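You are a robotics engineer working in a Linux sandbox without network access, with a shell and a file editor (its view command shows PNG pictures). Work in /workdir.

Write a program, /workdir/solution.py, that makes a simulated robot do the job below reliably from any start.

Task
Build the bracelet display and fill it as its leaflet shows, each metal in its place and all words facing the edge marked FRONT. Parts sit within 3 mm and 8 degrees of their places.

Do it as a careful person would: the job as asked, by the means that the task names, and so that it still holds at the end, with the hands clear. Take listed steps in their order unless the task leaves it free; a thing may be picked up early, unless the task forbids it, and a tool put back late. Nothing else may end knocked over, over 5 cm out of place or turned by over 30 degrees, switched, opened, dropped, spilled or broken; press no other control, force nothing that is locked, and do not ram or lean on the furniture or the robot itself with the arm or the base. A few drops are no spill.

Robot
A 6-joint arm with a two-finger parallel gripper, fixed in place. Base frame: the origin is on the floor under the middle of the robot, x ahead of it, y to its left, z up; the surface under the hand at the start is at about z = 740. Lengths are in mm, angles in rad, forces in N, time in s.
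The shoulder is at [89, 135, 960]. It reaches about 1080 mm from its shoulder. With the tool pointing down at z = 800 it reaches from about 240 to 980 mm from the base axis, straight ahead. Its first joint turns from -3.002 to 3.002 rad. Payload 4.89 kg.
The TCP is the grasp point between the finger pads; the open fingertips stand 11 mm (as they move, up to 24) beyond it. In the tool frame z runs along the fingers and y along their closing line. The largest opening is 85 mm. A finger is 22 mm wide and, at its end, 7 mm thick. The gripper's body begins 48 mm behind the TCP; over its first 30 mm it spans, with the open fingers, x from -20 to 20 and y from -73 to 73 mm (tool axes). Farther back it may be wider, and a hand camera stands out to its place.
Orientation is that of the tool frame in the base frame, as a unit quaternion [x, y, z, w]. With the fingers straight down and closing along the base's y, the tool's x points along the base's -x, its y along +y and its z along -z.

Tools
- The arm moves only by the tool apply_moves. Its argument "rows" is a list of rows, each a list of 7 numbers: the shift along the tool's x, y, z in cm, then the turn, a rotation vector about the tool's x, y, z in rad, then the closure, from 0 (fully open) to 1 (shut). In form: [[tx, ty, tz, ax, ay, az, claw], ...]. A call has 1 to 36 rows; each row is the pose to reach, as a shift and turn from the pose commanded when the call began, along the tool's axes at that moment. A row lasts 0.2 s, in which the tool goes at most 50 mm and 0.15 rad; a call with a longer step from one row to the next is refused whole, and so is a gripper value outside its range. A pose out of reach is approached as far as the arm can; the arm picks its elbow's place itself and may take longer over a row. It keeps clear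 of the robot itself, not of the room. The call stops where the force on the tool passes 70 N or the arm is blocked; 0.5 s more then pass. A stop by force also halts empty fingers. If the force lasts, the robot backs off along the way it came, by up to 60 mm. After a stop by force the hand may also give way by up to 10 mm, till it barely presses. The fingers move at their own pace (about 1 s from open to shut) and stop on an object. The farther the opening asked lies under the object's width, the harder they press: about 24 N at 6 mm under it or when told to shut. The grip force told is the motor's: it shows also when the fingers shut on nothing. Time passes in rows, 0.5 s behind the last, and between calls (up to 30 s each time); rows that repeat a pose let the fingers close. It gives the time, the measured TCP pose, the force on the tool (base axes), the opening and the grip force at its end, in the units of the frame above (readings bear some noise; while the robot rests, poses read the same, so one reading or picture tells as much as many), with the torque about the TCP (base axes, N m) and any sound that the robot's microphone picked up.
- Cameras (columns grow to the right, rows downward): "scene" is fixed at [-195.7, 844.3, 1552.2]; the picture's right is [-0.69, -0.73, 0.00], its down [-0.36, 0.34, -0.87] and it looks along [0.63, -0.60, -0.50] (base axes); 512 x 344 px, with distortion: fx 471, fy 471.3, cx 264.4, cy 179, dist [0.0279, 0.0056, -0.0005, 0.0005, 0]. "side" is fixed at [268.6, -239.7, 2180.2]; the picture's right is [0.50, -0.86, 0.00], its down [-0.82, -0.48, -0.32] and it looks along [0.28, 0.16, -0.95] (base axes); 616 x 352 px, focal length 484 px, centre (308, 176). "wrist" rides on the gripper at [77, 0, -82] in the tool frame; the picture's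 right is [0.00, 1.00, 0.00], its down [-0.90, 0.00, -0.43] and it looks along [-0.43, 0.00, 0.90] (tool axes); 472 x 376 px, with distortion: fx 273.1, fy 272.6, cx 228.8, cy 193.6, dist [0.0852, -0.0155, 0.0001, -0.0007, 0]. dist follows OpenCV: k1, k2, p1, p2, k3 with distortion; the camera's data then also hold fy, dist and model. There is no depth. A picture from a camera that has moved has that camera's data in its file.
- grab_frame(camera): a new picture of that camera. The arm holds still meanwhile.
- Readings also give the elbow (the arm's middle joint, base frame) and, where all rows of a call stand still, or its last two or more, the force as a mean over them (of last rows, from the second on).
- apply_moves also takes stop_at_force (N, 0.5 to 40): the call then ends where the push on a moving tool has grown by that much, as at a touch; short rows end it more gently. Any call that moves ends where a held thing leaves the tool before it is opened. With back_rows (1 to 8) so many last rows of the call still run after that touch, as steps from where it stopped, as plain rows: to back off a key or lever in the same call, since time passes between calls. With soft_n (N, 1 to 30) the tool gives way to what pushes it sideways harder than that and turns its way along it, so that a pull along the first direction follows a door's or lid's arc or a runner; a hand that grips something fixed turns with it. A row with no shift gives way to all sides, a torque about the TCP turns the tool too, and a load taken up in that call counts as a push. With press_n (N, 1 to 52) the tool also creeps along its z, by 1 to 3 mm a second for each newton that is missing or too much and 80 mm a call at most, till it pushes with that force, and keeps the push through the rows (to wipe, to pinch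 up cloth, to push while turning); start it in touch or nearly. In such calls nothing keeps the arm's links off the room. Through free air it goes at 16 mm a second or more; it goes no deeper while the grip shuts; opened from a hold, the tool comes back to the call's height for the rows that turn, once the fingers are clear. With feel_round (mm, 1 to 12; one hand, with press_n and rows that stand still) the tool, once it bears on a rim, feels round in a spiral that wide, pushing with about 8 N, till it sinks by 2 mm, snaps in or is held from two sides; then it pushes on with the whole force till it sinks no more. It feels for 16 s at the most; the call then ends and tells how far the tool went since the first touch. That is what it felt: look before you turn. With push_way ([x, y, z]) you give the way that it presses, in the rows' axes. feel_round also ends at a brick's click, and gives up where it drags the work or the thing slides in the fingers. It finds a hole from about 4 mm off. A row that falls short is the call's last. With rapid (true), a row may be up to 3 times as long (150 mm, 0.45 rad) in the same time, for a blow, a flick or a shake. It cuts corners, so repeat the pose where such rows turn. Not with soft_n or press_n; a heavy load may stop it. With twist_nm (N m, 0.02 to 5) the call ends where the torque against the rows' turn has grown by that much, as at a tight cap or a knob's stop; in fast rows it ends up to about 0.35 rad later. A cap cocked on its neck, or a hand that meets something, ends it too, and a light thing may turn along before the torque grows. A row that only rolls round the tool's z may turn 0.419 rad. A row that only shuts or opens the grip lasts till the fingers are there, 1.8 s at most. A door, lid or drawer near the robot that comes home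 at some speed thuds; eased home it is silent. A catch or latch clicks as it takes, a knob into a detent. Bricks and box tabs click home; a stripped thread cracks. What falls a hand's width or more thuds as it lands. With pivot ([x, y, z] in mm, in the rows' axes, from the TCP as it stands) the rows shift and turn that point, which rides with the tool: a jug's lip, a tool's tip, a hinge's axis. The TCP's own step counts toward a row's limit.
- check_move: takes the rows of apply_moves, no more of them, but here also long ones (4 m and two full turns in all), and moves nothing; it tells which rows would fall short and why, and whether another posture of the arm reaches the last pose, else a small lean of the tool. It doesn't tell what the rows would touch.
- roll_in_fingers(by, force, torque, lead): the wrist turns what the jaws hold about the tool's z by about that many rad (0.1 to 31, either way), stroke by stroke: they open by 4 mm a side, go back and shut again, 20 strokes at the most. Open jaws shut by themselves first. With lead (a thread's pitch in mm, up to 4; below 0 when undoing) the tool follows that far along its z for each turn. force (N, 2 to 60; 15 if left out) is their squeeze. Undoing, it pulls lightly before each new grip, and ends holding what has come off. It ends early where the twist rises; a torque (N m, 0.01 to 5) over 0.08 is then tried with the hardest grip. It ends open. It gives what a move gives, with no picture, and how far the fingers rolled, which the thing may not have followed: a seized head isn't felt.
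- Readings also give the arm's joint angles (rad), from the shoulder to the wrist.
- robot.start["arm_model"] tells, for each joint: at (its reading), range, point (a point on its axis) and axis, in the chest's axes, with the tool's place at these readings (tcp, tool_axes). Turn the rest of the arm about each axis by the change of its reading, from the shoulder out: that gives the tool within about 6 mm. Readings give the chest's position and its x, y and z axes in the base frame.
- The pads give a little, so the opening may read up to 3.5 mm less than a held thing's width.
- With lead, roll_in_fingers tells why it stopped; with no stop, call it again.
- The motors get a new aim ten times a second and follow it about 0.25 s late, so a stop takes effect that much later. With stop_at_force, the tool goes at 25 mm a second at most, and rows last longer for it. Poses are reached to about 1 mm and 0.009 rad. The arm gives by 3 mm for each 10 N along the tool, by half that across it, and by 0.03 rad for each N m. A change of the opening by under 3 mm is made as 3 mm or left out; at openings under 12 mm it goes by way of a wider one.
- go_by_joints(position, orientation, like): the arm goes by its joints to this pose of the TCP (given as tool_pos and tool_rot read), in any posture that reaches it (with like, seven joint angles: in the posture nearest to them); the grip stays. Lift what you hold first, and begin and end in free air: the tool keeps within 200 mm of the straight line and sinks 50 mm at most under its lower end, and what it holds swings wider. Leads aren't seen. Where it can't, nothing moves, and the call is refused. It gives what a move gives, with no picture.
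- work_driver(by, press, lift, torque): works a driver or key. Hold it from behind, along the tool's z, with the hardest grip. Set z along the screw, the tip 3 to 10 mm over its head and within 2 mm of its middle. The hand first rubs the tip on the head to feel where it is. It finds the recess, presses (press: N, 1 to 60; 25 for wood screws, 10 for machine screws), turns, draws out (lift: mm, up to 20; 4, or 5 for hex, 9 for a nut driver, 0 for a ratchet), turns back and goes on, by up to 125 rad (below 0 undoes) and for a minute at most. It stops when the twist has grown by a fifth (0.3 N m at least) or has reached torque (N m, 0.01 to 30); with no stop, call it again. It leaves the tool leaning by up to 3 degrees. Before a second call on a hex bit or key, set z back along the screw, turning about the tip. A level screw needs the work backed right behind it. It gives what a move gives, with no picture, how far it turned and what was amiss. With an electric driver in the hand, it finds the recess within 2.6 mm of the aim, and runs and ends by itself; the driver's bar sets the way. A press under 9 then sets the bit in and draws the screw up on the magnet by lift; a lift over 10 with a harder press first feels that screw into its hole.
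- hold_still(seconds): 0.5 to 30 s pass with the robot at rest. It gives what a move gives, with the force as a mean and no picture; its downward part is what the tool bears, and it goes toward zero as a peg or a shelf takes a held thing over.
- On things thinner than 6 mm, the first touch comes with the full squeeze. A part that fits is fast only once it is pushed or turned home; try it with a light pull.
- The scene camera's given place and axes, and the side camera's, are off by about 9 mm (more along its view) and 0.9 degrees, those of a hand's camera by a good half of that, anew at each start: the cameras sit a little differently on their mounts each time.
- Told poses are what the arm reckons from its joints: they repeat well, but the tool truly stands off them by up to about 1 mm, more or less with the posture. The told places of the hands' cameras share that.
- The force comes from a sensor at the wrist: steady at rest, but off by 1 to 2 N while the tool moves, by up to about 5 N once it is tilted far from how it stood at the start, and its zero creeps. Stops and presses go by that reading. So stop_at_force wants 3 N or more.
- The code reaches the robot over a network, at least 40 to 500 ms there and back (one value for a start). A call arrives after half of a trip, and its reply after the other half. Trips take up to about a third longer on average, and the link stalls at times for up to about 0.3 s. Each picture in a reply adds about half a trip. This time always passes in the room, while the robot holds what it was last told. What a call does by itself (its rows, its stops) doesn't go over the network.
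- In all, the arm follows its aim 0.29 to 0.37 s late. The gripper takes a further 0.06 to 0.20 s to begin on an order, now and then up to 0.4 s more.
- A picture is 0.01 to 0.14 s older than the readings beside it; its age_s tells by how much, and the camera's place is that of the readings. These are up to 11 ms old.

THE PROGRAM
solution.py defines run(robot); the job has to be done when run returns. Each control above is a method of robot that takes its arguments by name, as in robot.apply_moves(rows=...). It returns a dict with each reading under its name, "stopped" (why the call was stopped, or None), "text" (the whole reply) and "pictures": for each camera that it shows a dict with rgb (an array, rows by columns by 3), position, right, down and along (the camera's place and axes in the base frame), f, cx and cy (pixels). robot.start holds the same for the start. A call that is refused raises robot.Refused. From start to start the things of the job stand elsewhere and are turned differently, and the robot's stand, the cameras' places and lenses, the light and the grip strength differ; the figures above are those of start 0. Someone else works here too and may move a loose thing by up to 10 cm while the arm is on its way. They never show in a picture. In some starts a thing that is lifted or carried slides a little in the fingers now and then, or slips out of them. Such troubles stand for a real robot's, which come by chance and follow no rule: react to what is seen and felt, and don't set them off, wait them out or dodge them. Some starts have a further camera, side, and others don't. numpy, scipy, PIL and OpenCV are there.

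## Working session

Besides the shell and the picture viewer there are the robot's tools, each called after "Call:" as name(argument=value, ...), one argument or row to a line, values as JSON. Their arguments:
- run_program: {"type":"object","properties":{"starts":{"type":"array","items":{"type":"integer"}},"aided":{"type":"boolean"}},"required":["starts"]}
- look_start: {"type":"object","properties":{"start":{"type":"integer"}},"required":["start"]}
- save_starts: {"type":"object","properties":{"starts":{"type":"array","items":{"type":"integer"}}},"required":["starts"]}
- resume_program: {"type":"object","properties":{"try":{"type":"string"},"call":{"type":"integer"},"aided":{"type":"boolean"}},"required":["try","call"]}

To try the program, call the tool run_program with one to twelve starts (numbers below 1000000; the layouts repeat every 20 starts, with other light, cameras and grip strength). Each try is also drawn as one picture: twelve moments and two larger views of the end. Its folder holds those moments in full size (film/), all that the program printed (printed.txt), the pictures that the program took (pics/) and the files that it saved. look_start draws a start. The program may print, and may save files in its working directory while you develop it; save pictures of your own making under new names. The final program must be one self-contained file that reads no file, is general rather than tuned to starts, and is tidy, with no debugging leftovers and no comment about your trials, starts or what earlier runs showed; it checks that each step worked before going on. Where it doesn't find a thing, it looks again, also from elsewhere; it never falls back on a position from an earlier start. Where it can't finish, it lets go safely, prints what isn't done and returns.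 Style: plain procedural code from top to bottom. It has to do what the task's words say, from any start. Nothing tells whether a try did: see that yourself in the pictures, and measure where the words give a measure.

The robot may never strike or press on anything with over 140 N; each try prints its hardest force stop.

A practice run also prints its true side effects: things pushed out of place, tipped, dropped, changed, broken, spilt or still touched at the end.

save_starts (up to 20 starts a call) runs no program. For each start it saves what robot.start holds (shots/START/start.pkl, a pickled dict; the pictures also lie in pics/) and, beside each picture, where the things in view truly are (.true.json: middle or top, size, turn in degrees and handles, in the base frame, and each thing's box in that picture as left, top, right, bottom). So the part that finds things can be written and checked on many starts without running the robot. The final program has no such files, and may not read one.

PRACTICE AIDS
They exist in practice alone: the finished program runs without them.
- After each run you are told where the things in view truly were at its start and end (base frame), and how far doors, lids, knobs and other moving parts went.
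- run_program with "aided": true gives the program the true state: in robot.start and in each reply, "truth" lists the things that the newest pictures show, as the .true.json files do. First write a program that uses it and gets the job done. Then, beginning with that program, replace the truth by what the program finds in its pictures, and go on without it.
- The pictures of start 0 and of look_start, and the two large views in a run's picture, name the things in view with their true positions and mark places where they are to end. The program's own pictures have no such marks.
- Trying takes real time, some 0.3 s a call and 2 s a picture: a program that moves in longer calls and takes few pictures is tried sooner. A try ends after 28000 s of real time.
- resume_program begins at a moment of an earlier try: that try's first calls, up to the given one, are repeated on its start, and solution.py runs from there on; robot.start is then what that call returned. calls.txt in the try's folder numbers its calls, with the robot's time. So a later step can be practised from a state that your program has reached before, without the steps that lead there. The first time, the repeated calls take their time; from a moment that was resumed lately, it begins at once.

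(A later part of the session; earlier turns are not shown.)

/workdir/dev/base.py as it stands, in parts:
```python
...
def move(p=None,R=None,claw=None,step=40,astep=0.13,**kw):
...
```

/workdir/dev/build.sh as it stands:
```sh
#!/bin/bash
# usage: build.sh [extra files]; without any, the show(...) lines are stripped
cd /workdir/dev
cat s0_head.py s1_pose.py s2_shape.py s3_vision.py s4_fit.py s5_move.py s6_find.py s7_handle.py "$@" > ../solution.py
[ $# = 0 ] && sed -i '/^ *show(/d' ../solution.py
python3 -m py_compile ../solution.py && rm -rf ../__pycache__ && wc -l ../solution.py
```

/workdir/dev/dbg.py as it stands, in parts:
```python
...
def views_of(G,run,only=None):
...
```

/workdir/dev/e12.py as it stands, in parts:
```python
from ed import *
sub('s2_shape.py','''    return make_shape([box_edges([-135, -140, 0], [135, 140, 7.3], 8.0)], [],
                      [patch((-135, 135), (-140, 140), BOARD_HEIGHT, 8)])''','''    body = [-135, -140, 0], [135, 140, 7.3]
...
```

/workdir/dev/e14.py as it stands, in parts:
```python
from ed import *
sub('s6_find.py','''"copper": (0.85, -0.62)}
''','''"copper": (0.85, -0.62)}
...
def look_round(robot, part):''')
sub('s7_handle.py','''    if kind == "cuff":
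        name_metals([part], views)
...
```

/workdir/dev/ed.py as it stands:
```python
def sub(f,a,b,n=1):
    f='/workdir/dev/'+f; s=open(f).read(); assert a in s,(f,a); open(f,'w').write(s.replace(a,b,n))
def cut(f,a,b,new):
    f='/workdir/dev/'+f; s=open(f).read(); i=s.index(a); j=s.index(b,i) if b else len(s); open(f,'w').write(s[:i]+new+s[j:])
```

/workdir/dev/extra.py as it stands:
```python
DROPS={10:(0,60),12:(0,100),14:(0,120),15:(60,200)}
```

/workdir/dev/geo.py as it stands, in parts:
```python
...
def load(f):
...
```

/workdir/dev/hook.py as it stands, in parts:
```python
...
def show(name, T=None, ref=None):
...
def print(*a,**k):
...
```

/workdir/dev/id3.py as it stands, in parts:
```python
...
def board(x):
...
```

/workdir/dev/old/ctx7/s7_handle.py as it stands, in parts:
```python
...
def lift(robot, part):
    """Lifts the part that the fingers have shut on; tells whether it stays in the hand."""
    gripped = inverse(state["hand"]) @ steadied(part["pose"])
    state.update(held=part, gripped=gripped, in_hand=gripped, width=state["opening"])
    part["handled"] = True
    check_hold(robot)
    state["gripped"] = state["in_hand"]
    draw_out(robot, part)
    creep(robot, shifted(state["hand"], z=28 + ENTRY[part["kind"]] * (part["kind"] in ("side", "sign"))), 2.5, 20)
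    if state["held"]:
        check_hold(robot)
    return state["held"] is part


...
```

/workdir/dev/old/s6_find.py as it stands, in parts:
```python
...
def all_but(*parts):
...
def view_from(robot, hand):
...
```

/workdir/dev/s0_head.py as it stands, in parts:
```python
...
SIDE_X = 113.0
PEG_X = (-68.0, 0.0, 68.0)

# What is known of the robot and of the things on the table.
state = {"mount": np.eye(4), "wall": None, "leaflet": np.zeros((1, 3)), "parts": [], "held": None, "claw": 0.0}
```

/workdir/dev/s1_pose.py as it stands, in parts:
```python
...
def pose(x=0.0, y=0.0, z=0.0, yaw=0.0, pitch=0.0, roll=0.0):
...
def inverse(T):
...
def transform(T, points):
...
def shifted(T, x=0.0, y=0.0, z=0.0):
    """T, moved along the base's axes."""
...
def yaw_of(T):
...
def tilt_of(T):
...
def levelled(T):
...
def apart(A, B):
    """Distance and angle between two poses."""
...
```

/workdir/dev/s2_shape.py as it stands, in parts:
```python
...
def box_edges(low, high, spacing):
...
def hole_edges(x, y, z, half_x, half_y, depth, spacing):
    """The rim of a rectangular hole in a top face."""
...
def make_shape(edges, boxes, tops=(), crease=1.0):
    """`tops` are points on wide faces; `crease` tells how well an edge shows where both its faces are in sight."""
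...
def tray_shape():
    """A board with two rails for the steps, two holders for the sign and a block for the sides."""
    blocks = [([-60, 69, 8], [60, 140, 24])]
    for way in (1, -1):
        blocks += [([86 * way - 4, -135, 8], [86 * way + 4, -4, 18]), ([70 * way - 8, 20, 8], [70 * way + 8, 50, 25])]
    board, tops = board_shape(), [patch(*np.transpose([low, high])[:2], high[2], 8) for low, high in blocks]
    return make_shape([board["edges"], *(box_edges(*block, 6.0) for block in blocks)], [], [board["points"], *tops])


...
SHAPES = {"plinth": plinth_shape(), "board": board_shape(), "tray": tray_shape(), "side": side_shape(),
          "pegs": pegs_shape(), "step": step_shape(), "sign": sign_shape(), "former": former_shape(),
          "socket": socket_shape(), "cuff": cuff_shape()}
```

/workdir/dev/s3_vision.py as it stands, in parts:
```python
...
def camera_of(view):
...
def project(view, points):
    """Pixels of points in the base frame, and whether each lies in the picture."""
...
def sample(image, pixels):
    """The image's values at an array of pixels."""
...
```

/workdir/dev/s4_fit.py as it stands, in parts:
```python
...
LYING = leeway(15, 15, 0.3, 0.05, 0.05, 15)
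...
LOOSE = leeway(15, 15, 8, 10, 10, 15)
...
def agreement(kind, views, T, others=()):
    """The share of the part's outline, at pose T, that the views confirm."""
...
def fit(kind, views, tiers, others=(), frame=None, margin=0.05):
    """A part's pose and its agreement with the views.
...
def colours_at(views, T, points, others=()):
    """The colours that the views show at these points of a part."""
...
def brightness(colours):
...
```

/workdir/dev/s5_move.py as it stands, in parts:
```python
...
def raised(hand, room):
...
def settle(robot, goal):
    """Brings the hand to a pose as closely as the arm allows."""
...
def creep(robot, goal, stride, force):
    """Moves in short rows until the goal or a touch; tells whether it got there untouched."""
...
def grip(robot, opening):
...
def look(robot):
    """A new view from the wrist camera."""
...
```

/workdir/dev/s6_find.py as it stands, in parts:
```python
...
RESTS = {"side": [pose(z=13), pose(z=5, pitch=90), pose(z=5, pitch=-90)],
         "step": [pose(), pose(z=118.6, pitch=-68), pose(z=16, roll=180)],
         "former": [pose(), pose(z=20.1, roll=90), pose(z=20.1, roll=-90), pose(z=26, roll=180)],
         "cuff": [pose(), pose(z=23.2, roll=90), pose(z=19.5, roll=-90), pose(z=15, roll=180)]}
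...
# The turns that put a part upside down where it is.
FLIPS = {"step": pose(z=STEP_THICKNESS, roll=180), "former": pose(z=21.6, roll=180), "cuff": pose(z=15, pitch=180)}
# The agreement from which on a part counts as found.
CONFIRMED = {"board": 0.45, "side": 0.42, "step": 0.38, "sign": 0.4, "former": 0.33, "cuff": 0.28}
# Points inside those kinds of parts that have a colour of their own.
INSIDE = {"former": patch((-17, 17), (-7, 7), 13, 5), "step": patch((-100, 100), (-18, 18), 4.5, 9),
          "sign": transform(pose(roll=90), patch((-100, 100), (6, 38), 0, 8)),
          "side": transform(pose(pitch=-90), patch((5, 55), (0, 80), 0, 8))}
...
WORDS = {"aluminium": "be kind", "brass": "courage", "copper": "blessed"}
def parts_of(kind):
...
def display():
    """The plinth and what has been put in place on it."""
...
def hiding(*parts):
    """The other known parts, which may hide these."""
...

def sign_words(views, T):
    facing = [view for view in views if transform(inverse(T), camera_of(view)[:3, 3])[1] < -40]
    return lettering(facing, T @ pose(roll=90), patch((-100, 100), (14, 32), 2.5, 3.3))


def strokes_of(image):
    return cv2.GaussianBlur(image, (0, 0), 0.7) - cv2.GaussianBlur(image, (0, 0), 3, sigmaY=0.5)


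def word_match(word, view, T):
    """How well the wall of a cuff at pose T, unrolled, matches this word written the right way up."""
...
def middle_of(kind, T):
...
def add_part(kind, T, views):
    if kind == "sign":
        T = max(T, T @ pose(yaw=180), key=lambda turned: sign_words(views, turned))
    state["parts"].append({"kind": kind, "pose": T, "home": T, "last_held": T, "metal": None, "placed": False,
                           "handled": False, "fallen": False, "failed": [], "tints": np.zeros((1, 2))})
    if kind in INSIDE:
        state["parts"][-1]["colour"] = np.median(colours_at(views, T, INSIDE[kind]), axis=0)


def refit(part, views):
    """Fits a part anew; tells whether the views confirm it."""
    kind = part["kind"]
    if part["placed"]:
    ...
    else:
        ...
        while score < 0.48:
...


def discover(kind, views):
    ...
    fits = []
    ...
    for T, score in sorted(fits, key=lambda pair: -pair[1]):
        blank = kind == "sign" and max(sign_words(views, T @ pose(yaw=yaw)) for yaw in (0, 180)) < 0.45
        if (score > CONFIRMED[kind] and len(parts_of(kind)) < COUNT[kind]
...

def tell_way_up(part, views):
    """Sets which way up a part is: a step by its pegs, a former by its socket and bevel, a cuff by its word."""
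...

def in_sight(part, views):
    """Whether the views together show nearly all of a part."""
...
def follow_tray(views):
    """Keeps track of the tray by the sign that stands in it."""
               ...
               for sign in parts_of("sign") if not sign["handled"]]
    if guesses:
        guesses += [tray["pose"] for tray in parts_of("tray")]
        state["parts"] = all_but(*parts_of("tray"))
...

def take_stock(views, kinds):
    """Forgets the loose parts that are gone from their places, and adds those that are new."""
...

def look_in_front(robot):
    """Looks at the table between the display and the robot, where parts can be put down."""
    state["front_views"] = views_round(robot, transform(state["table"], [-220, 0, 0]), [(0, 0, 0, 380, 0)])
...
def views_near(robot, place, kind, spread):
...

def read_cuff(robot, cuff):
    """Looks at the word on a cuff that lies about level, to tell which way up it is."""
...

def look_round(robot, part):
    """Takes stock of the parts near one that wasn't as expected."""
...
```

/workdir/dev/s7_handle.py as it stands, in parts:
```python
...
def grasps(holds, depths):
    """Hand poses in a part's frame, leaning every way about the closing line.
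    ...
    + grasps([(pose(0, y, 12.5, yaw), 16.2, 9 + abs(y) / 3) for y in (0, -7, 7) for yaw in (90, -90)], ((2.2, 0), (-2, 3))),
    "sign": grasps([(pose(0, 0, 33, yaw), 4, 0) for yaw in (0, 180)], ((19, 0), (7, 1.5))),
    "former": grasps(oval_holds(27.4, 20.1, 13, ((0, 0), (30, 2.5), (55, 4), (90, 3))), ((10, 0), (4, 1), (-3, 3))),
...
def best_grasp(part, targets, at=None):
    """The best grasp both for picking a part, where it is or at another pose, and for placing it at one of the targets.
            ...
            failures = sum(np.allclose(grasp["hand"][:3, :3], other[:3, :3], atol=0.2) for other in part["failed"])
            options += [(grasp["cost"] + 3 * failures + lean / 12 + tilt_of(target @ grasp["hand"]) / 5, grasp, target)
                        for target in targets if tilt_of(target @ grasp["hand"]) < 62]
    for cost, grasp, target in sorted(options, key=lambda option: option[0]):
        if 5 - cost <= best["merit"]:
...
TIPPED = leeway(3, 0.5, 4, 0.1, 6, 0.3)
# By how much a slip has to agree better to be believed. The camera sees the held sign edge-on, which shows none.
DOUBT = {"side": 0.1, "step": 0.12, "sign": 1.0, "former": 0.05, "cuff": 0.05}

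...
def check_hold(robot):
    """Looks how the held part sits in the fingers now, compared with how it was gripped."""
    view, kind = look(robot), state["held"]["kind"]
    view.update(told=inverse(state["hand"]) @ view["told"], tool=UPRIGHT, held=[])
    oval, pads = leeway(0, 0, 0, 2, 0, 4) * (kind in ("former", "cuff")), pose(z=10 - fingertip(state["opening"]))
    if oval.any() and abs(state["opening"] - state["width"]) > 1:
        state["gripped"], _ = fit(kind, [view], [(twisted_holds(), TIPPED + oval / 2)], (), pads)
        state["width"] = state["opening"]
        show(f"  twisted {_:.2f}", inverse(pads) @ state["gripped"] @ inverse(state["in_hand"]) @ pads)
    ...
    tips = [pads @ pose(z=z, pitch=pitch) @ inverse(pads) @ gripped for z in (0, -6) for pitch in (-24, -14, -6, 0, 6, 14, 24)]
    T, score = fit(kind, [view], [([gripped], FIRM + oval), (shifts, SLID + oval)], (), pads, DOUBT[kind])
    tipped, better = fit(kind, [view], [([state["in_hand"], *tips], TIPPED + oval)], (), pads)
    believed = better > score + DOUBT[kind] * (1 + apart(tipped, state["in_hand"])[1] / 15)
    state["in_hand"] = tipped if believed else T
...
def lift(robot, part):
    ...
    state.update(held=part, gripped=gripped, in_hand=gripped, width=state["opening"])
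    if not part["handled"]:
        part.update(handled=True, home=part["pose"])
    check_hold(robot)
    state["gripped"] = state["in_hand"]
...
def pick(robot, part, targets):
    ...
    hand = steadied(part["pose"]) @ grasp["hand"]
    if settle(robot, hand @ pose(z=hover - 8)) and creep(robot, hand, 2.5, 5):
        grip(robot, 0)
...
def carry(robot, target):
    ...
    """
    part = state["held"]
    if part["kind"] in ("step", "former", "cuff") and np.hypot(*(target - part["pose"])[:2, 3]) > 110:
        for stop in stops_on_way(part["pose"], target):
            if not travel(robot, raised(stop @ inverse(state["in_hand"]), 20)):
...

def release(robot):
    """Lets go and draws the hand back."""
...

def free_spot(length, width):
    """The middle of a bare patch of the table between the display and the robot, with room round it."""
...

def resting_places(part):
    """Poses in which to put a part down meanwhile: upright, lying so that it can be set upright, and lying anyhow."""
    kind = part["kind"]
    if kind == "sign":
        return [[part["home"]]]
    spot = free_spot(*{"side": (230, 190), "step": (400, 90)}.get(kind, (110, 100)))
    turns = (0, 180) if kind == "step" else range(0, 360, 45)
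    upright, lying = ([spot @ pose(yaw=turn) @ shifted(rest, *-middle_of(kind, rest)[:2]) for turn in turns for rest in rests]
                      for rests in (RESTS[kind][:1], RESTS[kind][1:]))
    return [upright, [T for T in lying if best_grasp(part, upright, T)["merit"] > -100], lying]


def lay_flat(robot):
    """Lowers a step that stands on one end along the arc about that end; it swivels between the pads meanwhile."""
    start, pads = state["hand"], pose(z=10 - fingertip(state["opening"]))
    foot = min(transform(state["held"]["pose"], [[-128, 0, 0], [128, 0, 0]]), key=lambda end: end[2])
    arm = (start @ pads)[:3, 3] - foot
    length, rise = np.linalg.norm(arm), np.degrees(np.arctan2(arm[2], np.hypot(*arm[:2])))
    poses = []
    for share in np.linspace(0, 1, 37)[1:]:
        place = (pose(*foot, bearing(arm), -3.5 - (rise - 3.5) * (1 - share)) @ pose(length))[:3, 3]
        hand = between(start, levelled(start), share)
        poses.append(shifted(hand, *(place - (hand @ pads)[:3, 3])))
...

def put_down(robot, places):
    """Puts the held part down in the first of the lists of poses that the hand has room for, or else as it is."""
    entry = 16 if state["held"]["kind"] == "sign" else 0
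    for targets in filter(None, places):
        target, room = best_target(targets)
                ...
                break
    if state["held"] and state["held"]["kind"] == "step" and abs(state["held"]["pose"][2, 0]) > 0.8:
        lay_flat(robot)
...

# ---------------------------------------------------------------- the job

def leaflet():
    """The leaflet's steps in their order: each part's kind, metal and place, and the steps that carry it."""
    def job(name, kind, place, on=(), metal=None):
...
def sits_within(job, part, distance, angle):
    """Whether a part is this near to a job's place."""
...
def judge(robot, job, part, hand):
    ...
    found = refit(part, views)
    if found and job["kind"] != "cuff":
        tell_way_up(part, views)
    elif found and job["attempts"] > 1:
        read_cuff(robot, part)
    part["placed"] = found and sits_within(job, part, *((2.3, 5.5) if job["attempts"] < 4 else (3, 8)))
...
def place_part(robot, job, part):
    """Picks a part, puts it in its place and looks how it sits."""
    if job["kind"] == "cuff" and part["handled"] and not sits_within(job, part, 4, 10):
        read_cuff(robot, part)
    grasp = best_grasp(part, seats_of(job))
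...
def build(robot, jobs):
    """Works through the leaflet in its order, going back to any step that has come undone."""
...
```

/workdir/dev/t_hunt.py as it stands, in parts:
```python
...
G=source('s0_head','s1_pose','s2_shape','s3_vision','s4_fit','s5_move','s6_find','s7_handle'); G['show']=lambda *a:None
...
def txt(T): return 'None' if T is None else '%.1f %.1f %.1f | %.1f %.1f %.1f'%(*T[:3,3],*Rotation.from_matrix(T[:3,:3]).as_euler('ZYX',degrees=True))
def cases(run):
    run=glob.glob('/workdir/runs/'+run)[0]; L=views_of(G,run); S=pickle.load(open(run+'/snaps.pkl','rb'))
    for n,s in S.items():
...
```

View /workdir/pics/a.png

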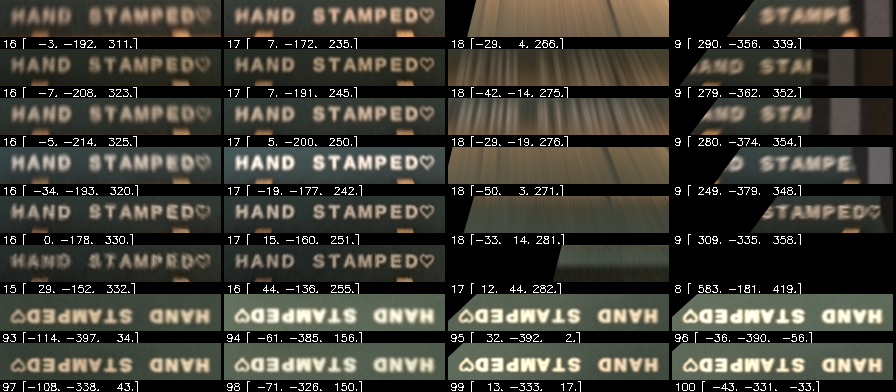

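```bash
cd /workdir/dev; cat > e15.py <<'E'
from ed import *
sub('s0_head.py','''PEG_X = (-68.0, 0.0, 68.0)
''','''PEG_X = (-68.0, 0.0, 68.0)
TRAY_SLOT_Y = (82.0, 124.0)
''')
sub('s2_shape.py','''and a block for the sides."""''','''and a block with two slots for the sides."""''')
sub('s2_shape.py','''    return make_shape([board["edges"], *(box_edges(*block, 6.0) for block in blocks)], [], [board["points"], *tops])''',
'''    edges = [box_edges(*block, 6.0) for block in blocks] + [hole_edges(0, y, 24, 40.7, 5.6, 13, 2.0) for y in TRAY_SLOT_Y]
    return make_shape([board["edges"], *edges], [], [board["points"], *tops])''')
cut('s6_find.py','def sign_words','def strokes_of','''def sign_faces(views, T):
    """Straightened pictures of the front of a sign at pose T, from the views that show it."""
    x, z = np.meshgrid(np.arange(-90, 91, 1.5), np.arange(35, 8, -1))
    front, faces = transform(T, np.stack([x, np.full(x.shape, -1.9), z], -1)), []
    for view in views:
        (pixels, inside), eye = project(view, front), transform(inverse(T), camera_of(view)[:3, 3])
        if eye[1] < -0.3 * np.linalg.norm(eye) and inside.mean() > 0.7:
            faces.append(brightness(sample(view["image"], pixels)))
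    return faces


def sign_words(views, T):
    """The clearest picture of the strip on which the words of a sign at pose T stand."""
    return max((face[5:-5, 4:-4] for face in sign_faces(views, T)), key=np.std, default=np.zeros((1, 1)))


''')
sub('s6_find.py','''    if kind == "sign":
        T = max(T, T @ pose(yaw=180), key=lambda turned: sign_words(views, turned))
''','')
cut('s6_find.py','''    state["parts"].append({"kind": kind''','def refit','''    part = {"kind": kind, "pose": T, "last_held": T, "metal": None, "tints": np.zeros((1, 2)),
            "placed": False, "handled": False, "fallen": False, "failed": []}
    if kind in INSIDE:
        part["colour"] = np.median(colours_at(views, T, INSIDE[kind]), axis=0)
    if kind == "sign":
        part["pose"] = max(T, T @ pose(yaw=180), key=lambda turned: sign_words(views, turned).std())
        part["words"] = strokes_of(sign_words(views, part["pose"]))
    state["parts"].append(part)


''')
sub('s6_find.py','sign_words(views, T @ pose(yaw=yaw)) for','sign_words(views, T @ pose(yaw=yaw)).std() for')
sub('s6_find.py','''"former": pose(z=21.6, roll=180), "cuff": pose(z=15, pitch=180)}''','''"former": pose(z=21.6, roll=180),
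         "cuff": pose(z=15, pitch=180), "sign": pose(z=44.2, pitch=180)}
SIGN_TURNS = [flip @ pose(yaw=yaw) for flip in (pose(), FLIPS["sign"]) for yaw in (0, 180)]''')
cut('s6_find.py','def tell_way_up','def in_sight','''def way_up_merit(part, views, T):
    """How well a pose suits a step's pegs, a former's socket and bevel, or the words on a cuff or the sign."""
    kind, others = part["kind"], hiding(part)
    around = [(SHAPES[kind], T), *others]
    if kind == "step":
        return agreement("pegs", views, T, around) + 0.2 * (tilt_of(T) > 120)
    if kind == "former":
        return agreement(kind, views, T, others) + 0.3 * agreement("socket", views, T, around) + 0.08 * (tilt_of(T) < 60)
    if kind == "cuff":
        return sum(max(word_match(WORDS[part["metal"]], view, T), 0.45) for view in views) + 0.04 * (tilt_of(T) < 60)
    matches = [cv2.matchTemplate(strokes_of(face), part["words"], cv2.TM_CCOEFF_NORMED) for face in sign_faces(views, T)]
    return sum(match.max() - 0.4 for match in matches) - apart(T, part["last_held"])[1] / 2000


def tell_way_up(part, views):
    """Chooses among the poses in which a part has much the same outline."""
    kind, T = part["kind"], part["pose"]
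    if kind in FLIPS:
        poses = [T @ turn for turn in (SIGN_TURNS if kind == "sign" else (pose(), FLIPS[kind]))]
        if kind == "former":
            poses[1], _ = fit(kind, views, [(poses[1:], LOOSE)], hiding(part))
        part["pose"] = max(poses, key=lambda turned: way_up_merit(part, views, turned))
        show(f"  way up {tilt_of(part['pose']):.0f} " + " ".join(f"{way_up_merit(part, views, X):.2f}" for X in poses))


''')
cut('s6_find.py','''    if guesses:
        guesses +=''','def take_stock','''    known = parts_of("tray")
    T, score = fit("tray", views, [(guesses + [tray["pose"] for tray in known], LYING)], hiding(*known))
    if score > 0.25 or (guesses and not known):
        state["parts"] = all_but(*known)
        add_part("tray", T, views)
    show(f"  tray {score:.2f}", T)


''')
cut('s6_find.py','def read_cuff','def look_round','''def read_words(robot, part):
    """Looks at the words on a cuff or the sign, if they run about level, to tell which way up it is."""
    upright = min(part["pose"], part["pose"] @ FLIPS[part["kind"]], key=tilt_of)
    spots = ((-14, 50, 32), (0, 62, 32), (14, 50, 32)) if part["kind"] == "cuff" else ((0, 30, 130), (180, 30, 130))
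    if tilt_of(upright) < 35:
        grip(robot, 85)
        views = [view_from(robot, raised(levelled(upright) @ pose(yaw=turn) @ pose(0, -away, height, 90), 12))
                 for turn, away, height in spots]
        refit(part, views)
        tell_way_up(part, views)


''')
sub('s7_handle.py','''    "sign": grasps([(pose(0, 0, 33, yaw), 4, 0) for yaw in (0, 180)], ((19, 0), (7, 1.5))),''',
'''    "sign": grasps([(pose(x, 0, z, yaw), 4, abs(x) / 10 + (z < 22)) for x, z, yaw in product((0, -45, 45), (33, 11), (0, 180))],
                   ((19, 0), (7, 1.5), (-2, 4)))
    + grasps([(pose(x, 0, 22.1, roll=roll), 44.2, abs(x) / 10) for x in (0, -35, 35, -70, 70) for roll in (90, -90)],
             ((8, 0), (4, 1), (1.4, 2))),''')
sub('s7_handle.py','''# By how much a slip has to agree better to be believed. The camera sees the held sign edge-on, which shows none.
DOUBT = {"side": 0.1, "step": 0.12, "sign": 1.0,''','''# By how much a slip has to agree better to be believed.
DOUBT = {"side": 0.1, "step": 0.12, "sign": 0.05,''')
sub('s7_handle.py','''    """Looks how the held part sits in the fingers now, compared with how it was gripped."""
    view, kind = look(robot), state["held"]["kind"]
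''','''    """Looks how the held part sits in the fingers now, compared with how it was gripped.

    The sign, when held by its faces, is seen edge-on, which shows no slip.
    """
    view, kind = look(robot), state["held"]["kind"]
    doubt = DOUBT[kind] if state["width"] > 6 else 1.0
''')
sub('s7_handle.py','(), pads, DOUBT[kind])','(), pads, doubt)')
sub('s7_handle.py','score + DOUBT[kind] * (1','score + doubt * (1')
sub('s7_handle.py','''    if settle(robot, hand @ pose(z=hover - 8)) and creep(robot, hand, 2.5, 5):''',
'''    if settle(robot, hand @ pose(z=hover - 8)) and (creep(robot, hand, 2.5, 5) or apart(state["hand"], hand)[0] < 2):''')
cut('s7_handle.py','def release','def free_spot','''def release(robot, wider=8):
    """Lets go and draws the hand back."""
    state["held"] = None
    grip(robot, state["opening"] + wider)
    move(robot, state["hand"] @ pose(z=45), 8)


''')
cut('s7_handle.py','def resting_places','def lay_flat','''def resting_places(part):
    """Poses in which to put a part down meanwhile: upright, so that it can be set upright, and anyhow.

    The sign goes on the tray: into its holders, on end into a slot, or flat on the rails.
    """
    kind = part["kind"]
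    if kind == "sign":
        tray = parts_of("tray")[0]["pose"]
        in_holders = [tray @ pose(0, 35, 12) @ turn for turn in SIGN_TURNS]
        upright, anyhow = in_holders[:2], in_holders[2:] + [tray @ pose(0, -92, 20, roll=-90) @ turn for turn in SIGN_TURNS]
        halfway = [tray @ pose(0, y - 2, 10, roll=-15) @ pose(22.1, 0, 128, pitch=-90) @ turn
                   for y in TRAY_SLOT_Y for turn in SIGN_TURNS]
    else:
        spot = free_spot(*{"side": (230, 190), "step": (400, 90)}.get(kind, (110, 100)))
        spots = [spot @ pose(yaw=turn) for turn in ((0, 180) if kind == "step" else range(0, 360, 45))]
        rests = [shifted(rest, *-middle_of(kind, rest)[:2]) for rest in RESTS[kind]]
        upright, anyhow = [T @ rests[0] for T in spots], [T @ rest for T in spots for rest in rests[1:]]
        halfway = anyhow
    return [upright, [T for T in halfway if best_grasp(part, upright, T)["merit"] > -100], anyhow]


''')
cut('s7_handle.py','''    if state["held"] and state["held"]["kind"] == "step" and abs''','''

# ---------------------------------------------------------------- the job''','''    on_end = state["held"] and abs(part["pose"][2, 0]) > 0.8
    if on_end and part["kind"] == "step":
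        lay_flat(robot)
    if on_end and part["kind"] == "sign":
        let_lean(robot)
    if state["held"]:
        release(robot)
''')
sub('s7_handle.py','''    entry = 16 if state["held"]["kind"] == "sign" else 0
''','''    part = state["held"]
    entry = 14 if part["kind"] == "sign" else 0
''')
sub('s7_handle.py','''def put_down(robot, places):''','''def let_lean(robot):
    """Lets go of the sign that stands on end in a slot of the tray; it sinks back against the slot's rim."""
    sign = state["held"]
    foot = min(transform(sign["pose"], [[-120, 0, 22], [120, 0, 22]]), key=lambda end: end[2])
    slot = pose(*foot, yaw_of(parts_of("tray")[0]["pose"]))
    release(robot, 65 - state["opening"])
    sign["pose"] = sign["last_held"] = slot @ pose(roll=-12) @ inverse(slot) @ sign["pose"]


def put_down(robot, places):''')
sub('s7_handle.py','''    look_in_front(robot)
    places = resting_places(part)''','''    if part["kind"] == "sign":
        follow_tray(views_near(robot, transform(parts_of("tray")[0]["pose"], [0, 60, 0]), "tray", 40))
    else:
        look_in_front(robot)
    places = resting_places(part)''')
sub('s7_handle.py','''    if found and job["kind"] != "cuff":
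        tell_way_up(part, views)
    elif found and job["attempts"] > 1:
        read_cuff(robot, part)''','''    if found and job["kind"] not in ("cuff", "sign"):
        tell_way_up(part, views)
    elif found and job["attempts"] > 1:
        read_words(robot, part)''')
sub('s7_handle.py','''    if job["kind"] == "cuff" and part["handled"] and not sits_within(job, part, 4, 10):
        read_cuff(robot, part)''','''    if job["kind"] in ("cuff", "sign") and part["handled"] and not sits_within(job, part, 4, 10):
        read_words(robot, part)''')
sub('s7_handle.py','''    if not part["handled"]:
        part.update(handled=True, home=part["pose"])
''','''    part["handled"] = True
''')
E
python3 e15.py; export OMP_NUM_THREADS=1 OPENBLAS_NUM_THREADS=1; cat > t_e15.py <<'E'
from t_hunt import *
G['show']=lambda n,T=None,r=None: ('tray' in n or 'way' in n or 'found' in n) and print('   ',n,txt(T))
import warnings; warnings.simplefilter('ignore')
def g(b,T): return '%.1f'%b['merit']+(' r%.1f w%d lean %.0f tilt %.0f'%(b['room'],b['width'],tilt_of(T@b['hand']),tilt_of(b['target']@b['hand'])) if 'hand' in b else '')
for run in ('026_start33','026_start36','020_start22','020_start23','026_start35'):
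    L=views_of(G,f'/workdir/runs/{run}',range(14,22)); k=next(i for i,e in enumerate(L) if any(p['kind']=='sign' for p in e['state']['parts'])); state.clear(); state.update(L[k]['state'])
    state['parts']=all_but(*parts_of('sign'),*parts_of('tray')); V=L[k-3:k]; take_stock(V,('sign',)); sg=parts_of('sign')[0]; tray=parts_of('tray')[0]
    print(run,'std %.2f'%sign_words(V,sg['pose']).std(),'sign in tray',txt(inverse(tray['pose'])@sg['pose']))
    state.update(L[-12]['state']); state['held']=None; state['parts']=all_but(*parts_of('sign'),*parts_of('tray'))+[sg,tray]; seat=[levelled(display()[0]['pose'])@pose(0,74.6,115)]
    t=time.time(); P=resting_places(sg); print('  places',[len(p) for p in P],'%.1fs'%(time.time()-t),'to seat',[g(best_grasp(sg,seat,T),T) for T in P[1][:4]])
    for n,T in (('rails',P[2][2]),('rails',P[2][3]),('table',state['table']@pose(-200,0,1.92,70,0,90)),('behind',display()[0]['pose']@pose(0,105,1.92,0,0,-90))): print('  ',n,[g(best_grasp(sg,p,T),T) for p in P])
words=sg['words']
L=views_of(G,'/workdir/runs/027_start35',range(93,101)); state.update(L[102]['state']); sg=parts_of('sign')[0]; sg['words']=words; tell_way_up(sg,L[97:101])
E
python3 t_e15.py
```

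```text
    found sign 0.64 378.6 702.4 751.7 | 134.9 -0.2 1.2
      tray 0.46 350.4 682.2 739.8 | -45.1 -0.0 -0.0
026_start33 std 0.87 sign in tray -0.0 34.3 11.9 | 0.0 0.2 -1.0
  places [2, 4, 6] 1.3s to seat ['-6.1 r15.7 w4 lean 61 tilt 30', '-6.1 r15.7 w4 lean 61 tilt 30', '-6.1 r25.2 w4 lean 61 tilt 30', '-6.1 r25.2 w4 lean 61 tilt 30']
   rails ['-999.0', '-6.1 r2.9 w44 lean 60 tilt 15', '5.0 r15.6 w44 lean 0 tilt 0']
   rails ['-999.0', '-6.1 r2.9 w44 lean 60 tilt 15', '5.0 r15.6 w44 lean 0 tilt 0']
   table ['-999.0', '-119.0 r-3.8 w44 lean 15 tilt 60', '3.0 r5.1 w44 lean 0 tilt 0']
   behind ['-999.0', '-119.0 r-3.7 w44 lean 15 tilt 60', '-102.0 r0.0 w44 lean 0 tilt 0']
    found sign 0.73 357.4 653.1 751.9 | 138.0 0.0 0.0
      tray 0.52 333.9 627.4 739.8 | -42.0 0.0 -0.0
026_start36 std 0.93 sign in tray 0.2 34.8 12.1 | 0.1 -0.0 -0.0
  places [2, 4, 6] 1.4s to seat ['-6.1 r31.5 w4 lean 61 tilt 30', '-6.1 r30.5 w4 lean 61 tilt 30', '-6.1 r8.8 w4 lean 61 tilt 30', '-6.1 r8.8 w4 lean 61 tilt 30']
   rails ['-999.0', '-6.1 r2.9 w44 lean 60 tilt 15', '5.0 r15.6 w44 lean 0 tilt 0']
   rails ['-999.0', '-6.1 r2.9 w44 lean 60 tilt 15', '5.0 r15.6 w44 lean 0 tilt 0']
   table ['-999.0', '-119.0 r-3.8 w44 lean 15 tilt 60', '-4.0 r5.1 w44 lean 0 tilt 0']
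   behind ['-999.0', '-118.5 r-3.2 w44 lean 15 tilt 60', '-102.0 r0.0 w44 lean 0 tilt 0']
    found sign 0.84 714.6 217.1 751.8 | 88.1 -0.0 0.0
      tray 0.56 679.5 218.2 739.8 | -91.9 -0.0 -0.0
020_start22 std 0.92 sign in tray 0.0 35.1 12.0 | -0.1 0.0 -0.0
  places [2, 6, 6] 1.0s to seat ['-11.6 r17.4 w4 lean 61 tilt 30', '-11.6 r17.7 w4 lean 61 tilt 30', '-6.1 r30.6 w4 lean 61 tilt 30', '-6.1 r30.1 w4 lean 61 tilt 30']
   rails ['-999.0', '-6.1 r2.9 w44 lean 60 tilt 15', '5.0 r15.6 w44 lean 0 tilt 0']
   rails ['-999.0', '-6.1 r2.9 w44 lean 60 tilt 15', '5.0 r15.6 w44 lean 0 tilt 0']
   table ['-999.0', '-119.1 r-3.8 w44 lean 15 tilt 60', '3.0 r5.1 w44 lean 0 tilt 0']
   behind ['-999.0', '-120.2 r-5.0 w44 lean 15 tilt 60', '-102.0 r0.0 w44 lean 0 tilt 0']
    found sign 0.69 362.4 713.7 751.2 | 135.9 -0.2 0.5
      tray 0.52 338.3 688.9 739.9 | -44.1 0.0 -0.0
020_start23 std 0.96 sign in tray 0.0 34.5 11.3 | 0.0 0.2 -0.5
  places [2, 4, 6] 0.9s to seat ['-7.6 r48.9 w4 lean 61 tilt 30', '-6.1 r30.3 w4 lean 61 tilt 30', '-7.6 r12.8 w4 lean 61 tilt 30', '-6.1 r12.7 w4 lean 61 tilt 30']
   rails ['-999.0', '-6.1 r2.9 w44 lean 60 tilt 15', '5.0 r15.6 w44 lean 0 tilt 0']
   rails ['-999.0', '-6.1 r2.9 w44 lean 60 tilt 15', '5.0 r15.6 w44 lean 0 tilt 0']
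   table ['-999.0', '-119.1 r-3.9 w44 lean 15 tilt 60', '-1.3 r4.2 w44 lean 0 tilt 0']
   behind ['-999.0', '-122.2 r-6.9 w44 lean 15 tilt 60', '-102.0 r0.0 w44 lean 0 tilt 0']
    found sign 0.60 718.3 285.1 751.8 | 92.8 0.0 0.0
      tray 0.50 683.6 283.4 739.7 | -87.2 -0.0 -0.0
026_start35 std 0.88 sign in tray 0.0 34.8 12.0 | -0.0 -0.0 0.0
  places [2, 4, 6] 1.3s to seat ['-6.1 r18.8 w4 lean 61 tilt 30', '-6.1 r18.8 w4 lean 61 tilt 30', '-6.1 r15.3 w4 lean 61 tilt 30', '-6.1 r15.3 w4 lean 61 tilt 30']
   rails ['-999.0', '-6.1 r2.9 w44 lean 60 tilt 15', '5.0 r15.6 w44 lean 0 tilt 0']
   rails ['-999.0', '-6.1 r2.9 w44 lean 60 tilt 15', '5.0 r15.6 w44 lean 0 tilt 0']
   table ['-999.0', '-119.1 r-3.8 w44 lean 15 tilt 60', '3.0 r5.1 w44 lean 0 tilt 0']
   behind ['-999.0', '-118.8 r-3.6 w44 lean 15 tilt 60', '-102.0 r0.0 w44 lean 0 tilt 0']
      way up 86 0.48 -0.05 2.21 -0.08 None
```

```bash
cd /workdir/dev; python3 - <<'E'
from ed import *
cut('s7_handle.py','''            options += [(grasp["cost"] + 3 * failures''','''    for cost, grasp, target in sorted''','''            for target in targets:
                tilt = tilt_of(target @ grasp["hand"])
                if tilt < 62:
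                    awkwardness = lean / 12 + tilt / 5 + (max(lean, tilt) / 42) ** 4
                    options.append((grasp["cost"] + 3 * failures + awkwardness, grasp, target))
''')
E
cat > mk.py <<'E'
# mk.py [DROPS-literal] [run call]... : dev build with forced drops and/or resume snapshots (chosen by nearest hand pose)
from t_hunt import *
import subprocess
a=sys.argv[1:]; s=''
def snap(r,c):
    run=glob.glob('/workdir/runs/'+r)[0]; st,jobs=pickle.loads(pickle.load(open(run+'/snaps.pkl','rb'))[int(c)])
    sg=[p for p in st['parts'] if p['kind']=='sign']
    if sg and 'words' not in sg[0]:
        L=views_of(G,run.replace('027','026'),range(14,22)); k=next(i for i,e in enumerate(L) if any(p['kind']=='sign' for p in e['state']['parts'])); state.update(L[k]['state'])
        sg[0]['words']=strokes_of(sign_words(L[k-3:k],parts_of('sign')[0]['pose']))
    return pickle.dumps((st,jobs))
if a and a[0].startswith('{'): s+=f'DROPS={a.pop(0)}\n'
if a: s+="RESUME=["+",".join(f"({c},{snap(r,c)!r})" for r,c in zip(a[::2],a[1::2]))+"]\n"
open('/workdir/dev/extra.py','w').write(s); subprocess.run(['/workdir/dev/build.sh','hook.py','extra.py'])
E
for r in 026_start33 026_start34 026_start35 026_start36 027_start35; do echo $r $(grep -m1 -B1 '== sign' ../runs/$r/dbg.txt | head -1); done; grep -A1 'sign slipped' ../runs/027_start35/dbg.txt
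cat > ev.sh <<'E'
#!/bin/bash
# ev.sh RUN [from-pattern] : event lines of a run
grep -E '==|slipped|way up|missed|placed|hunt [0-9]|down|grasp|STOP|TEST|tray|refused|Error|twisted' /workdir/runs/$1*/dbg.txt | sed -n "/${2:-.}/,\$p" | sed -e "s/ on the//; s/ former of the//; s/stopped in row//" | cut -c1-100 | head -${N:-50}
E
chmod +x ev.sh
```

```text
026_start33 [287] snap 1266
026_start34 [279] snap 1252
026_start35 [269] snap 1177
026_start36 [324] snap 1402
027_start35 [85] snap 1374
The sign slipped out of the fingers.
[92] snap 1400
```

```bash
cd /workdir/dev; head -2 ../runs/027_start35/calls.txt | cut -c1-150; grep -n '3112' ../runs/027_start35/calls.txt | cut -c1-150; python3 mk.py 027_start35 1400
```

```text
1 0.2 s grab_frame
2 2.6 s apply_moves
1400:1400 3112.1 s apply_moves
2023 ../solution.py
```

Call:
resume_program(
  try="027_start35",
  call=1400,
  aided=true,
)

```text
start 35: the program crashed; ended at 3097 s after 0 calls; force stops 3, the hardest at 89 N; side effects: none; picture: runs/028_start35/film.png
truly, at the start (base frame, mm): display plinth middle [661.0, -20.0, 749.0], turned -94.0 degrees; stepped side middle [765.0, 289.0, 815.0], turned 3.0 degrees; cuff former middle [721.0, -211.0, 761.0], turned -27.0 degrees; aluminium wide cuff middle [460.0, -399.0, 747.0], turned 149.0 degrees; stepped side middle [807.0, 291.0, 815.0], turned 3.0 degrees; cuff former middle [707.0, -291.0, 761.0], turned -81.0 degrees; brass wide cuff middle [573.0, -325.0, 755.0], turned -90.0 degrees; cuff former middle [715.0, -415.0, 761.0], turned -90.0 degrees; cuff former middle [804.0, -407.0, 761.0], turned 147.0 degrees; display step middle [653.0, 282.0, 766.0], turned -87.0 degrees; cuff former middle [809.0, -199.0, 761.0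], turned -75.0 degrees; copper wide cuff middle [623.0, -432.0, 755.0], turned -170.0 degrees; display step middle [573.0, 278.0, 766.0], turned -87.0 degrees; cuff former middle [778.0, -302.0, 761.0], turned -171.0 degrees; aluminium wide cuff middle [582.0, -212.0, 755.0], turned 144.0 degrees; brass wide cuff middle [643.0, -325.0, 755.0], turned -90.0 degrees
truly, at the end (base frame, mm): display plinth middle [666.0, -20.0, 749.0], turned -93.0 degrees; stepped side middle [661.0, -133.0, 809.0], turned -93.0 degrees; cuff former middle [685.0, -89.0, 842.0], turned -93.0 degrees; aluminium wide cuff middle [687.0, -21.0, 836.0], turned -93.0 degrees; stepped side middle [673.0, 93.0, 809.0], turned -93.0 degrees; cuff former middle [609.0, -18.0, 806.0], turned 87.0 degrees; brass wide cuff middle [608.0, -18.0, 800.0], turned -91.0 degrees; cuff former middle [689.0, -21.0, 842.0], turned 87.0 degrees; cuff former middle [613.0, 50.0, 806.0], turned 89.0 degrees; display step middle [689.0, -22.0, 828.0], turned 87.0 degrees; cuff former middle [693.0, 46.0, 842.0], turned 87.0 degrees; copper wide cuff middle [403.0, 75.0, 761.0], turned -33.0 degrees; display step middle [609.0, -18.0, 792.0], turned 87.0 degrees; cuff former middle [605.0, -85.0, 806.0], turned 87.0 degrees; aluminium wide cuff middle [611.0, 50.0, 800.0], turned 86.0 degrees; brass wide cuff middle [683.0, -89.0, 836.0], turned -91.0 degrees
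Traceback (most recent call last):
  File "solution.py", line 2001, in run
    t=_time.process_time(); R=_R(robot); _rng=np.random.default_rng(int(np.asarray(robot.start['pictures']['wrist']['rgb']).sum()))
                                                                                   ~~~~~~~~~~~~~~~~~~~~~~~^^^^^^^^^
KeyError: 'wrist'
```

```bash
cd /workdir/dev; ./ev.sh 028
```

```text
(no output)
```

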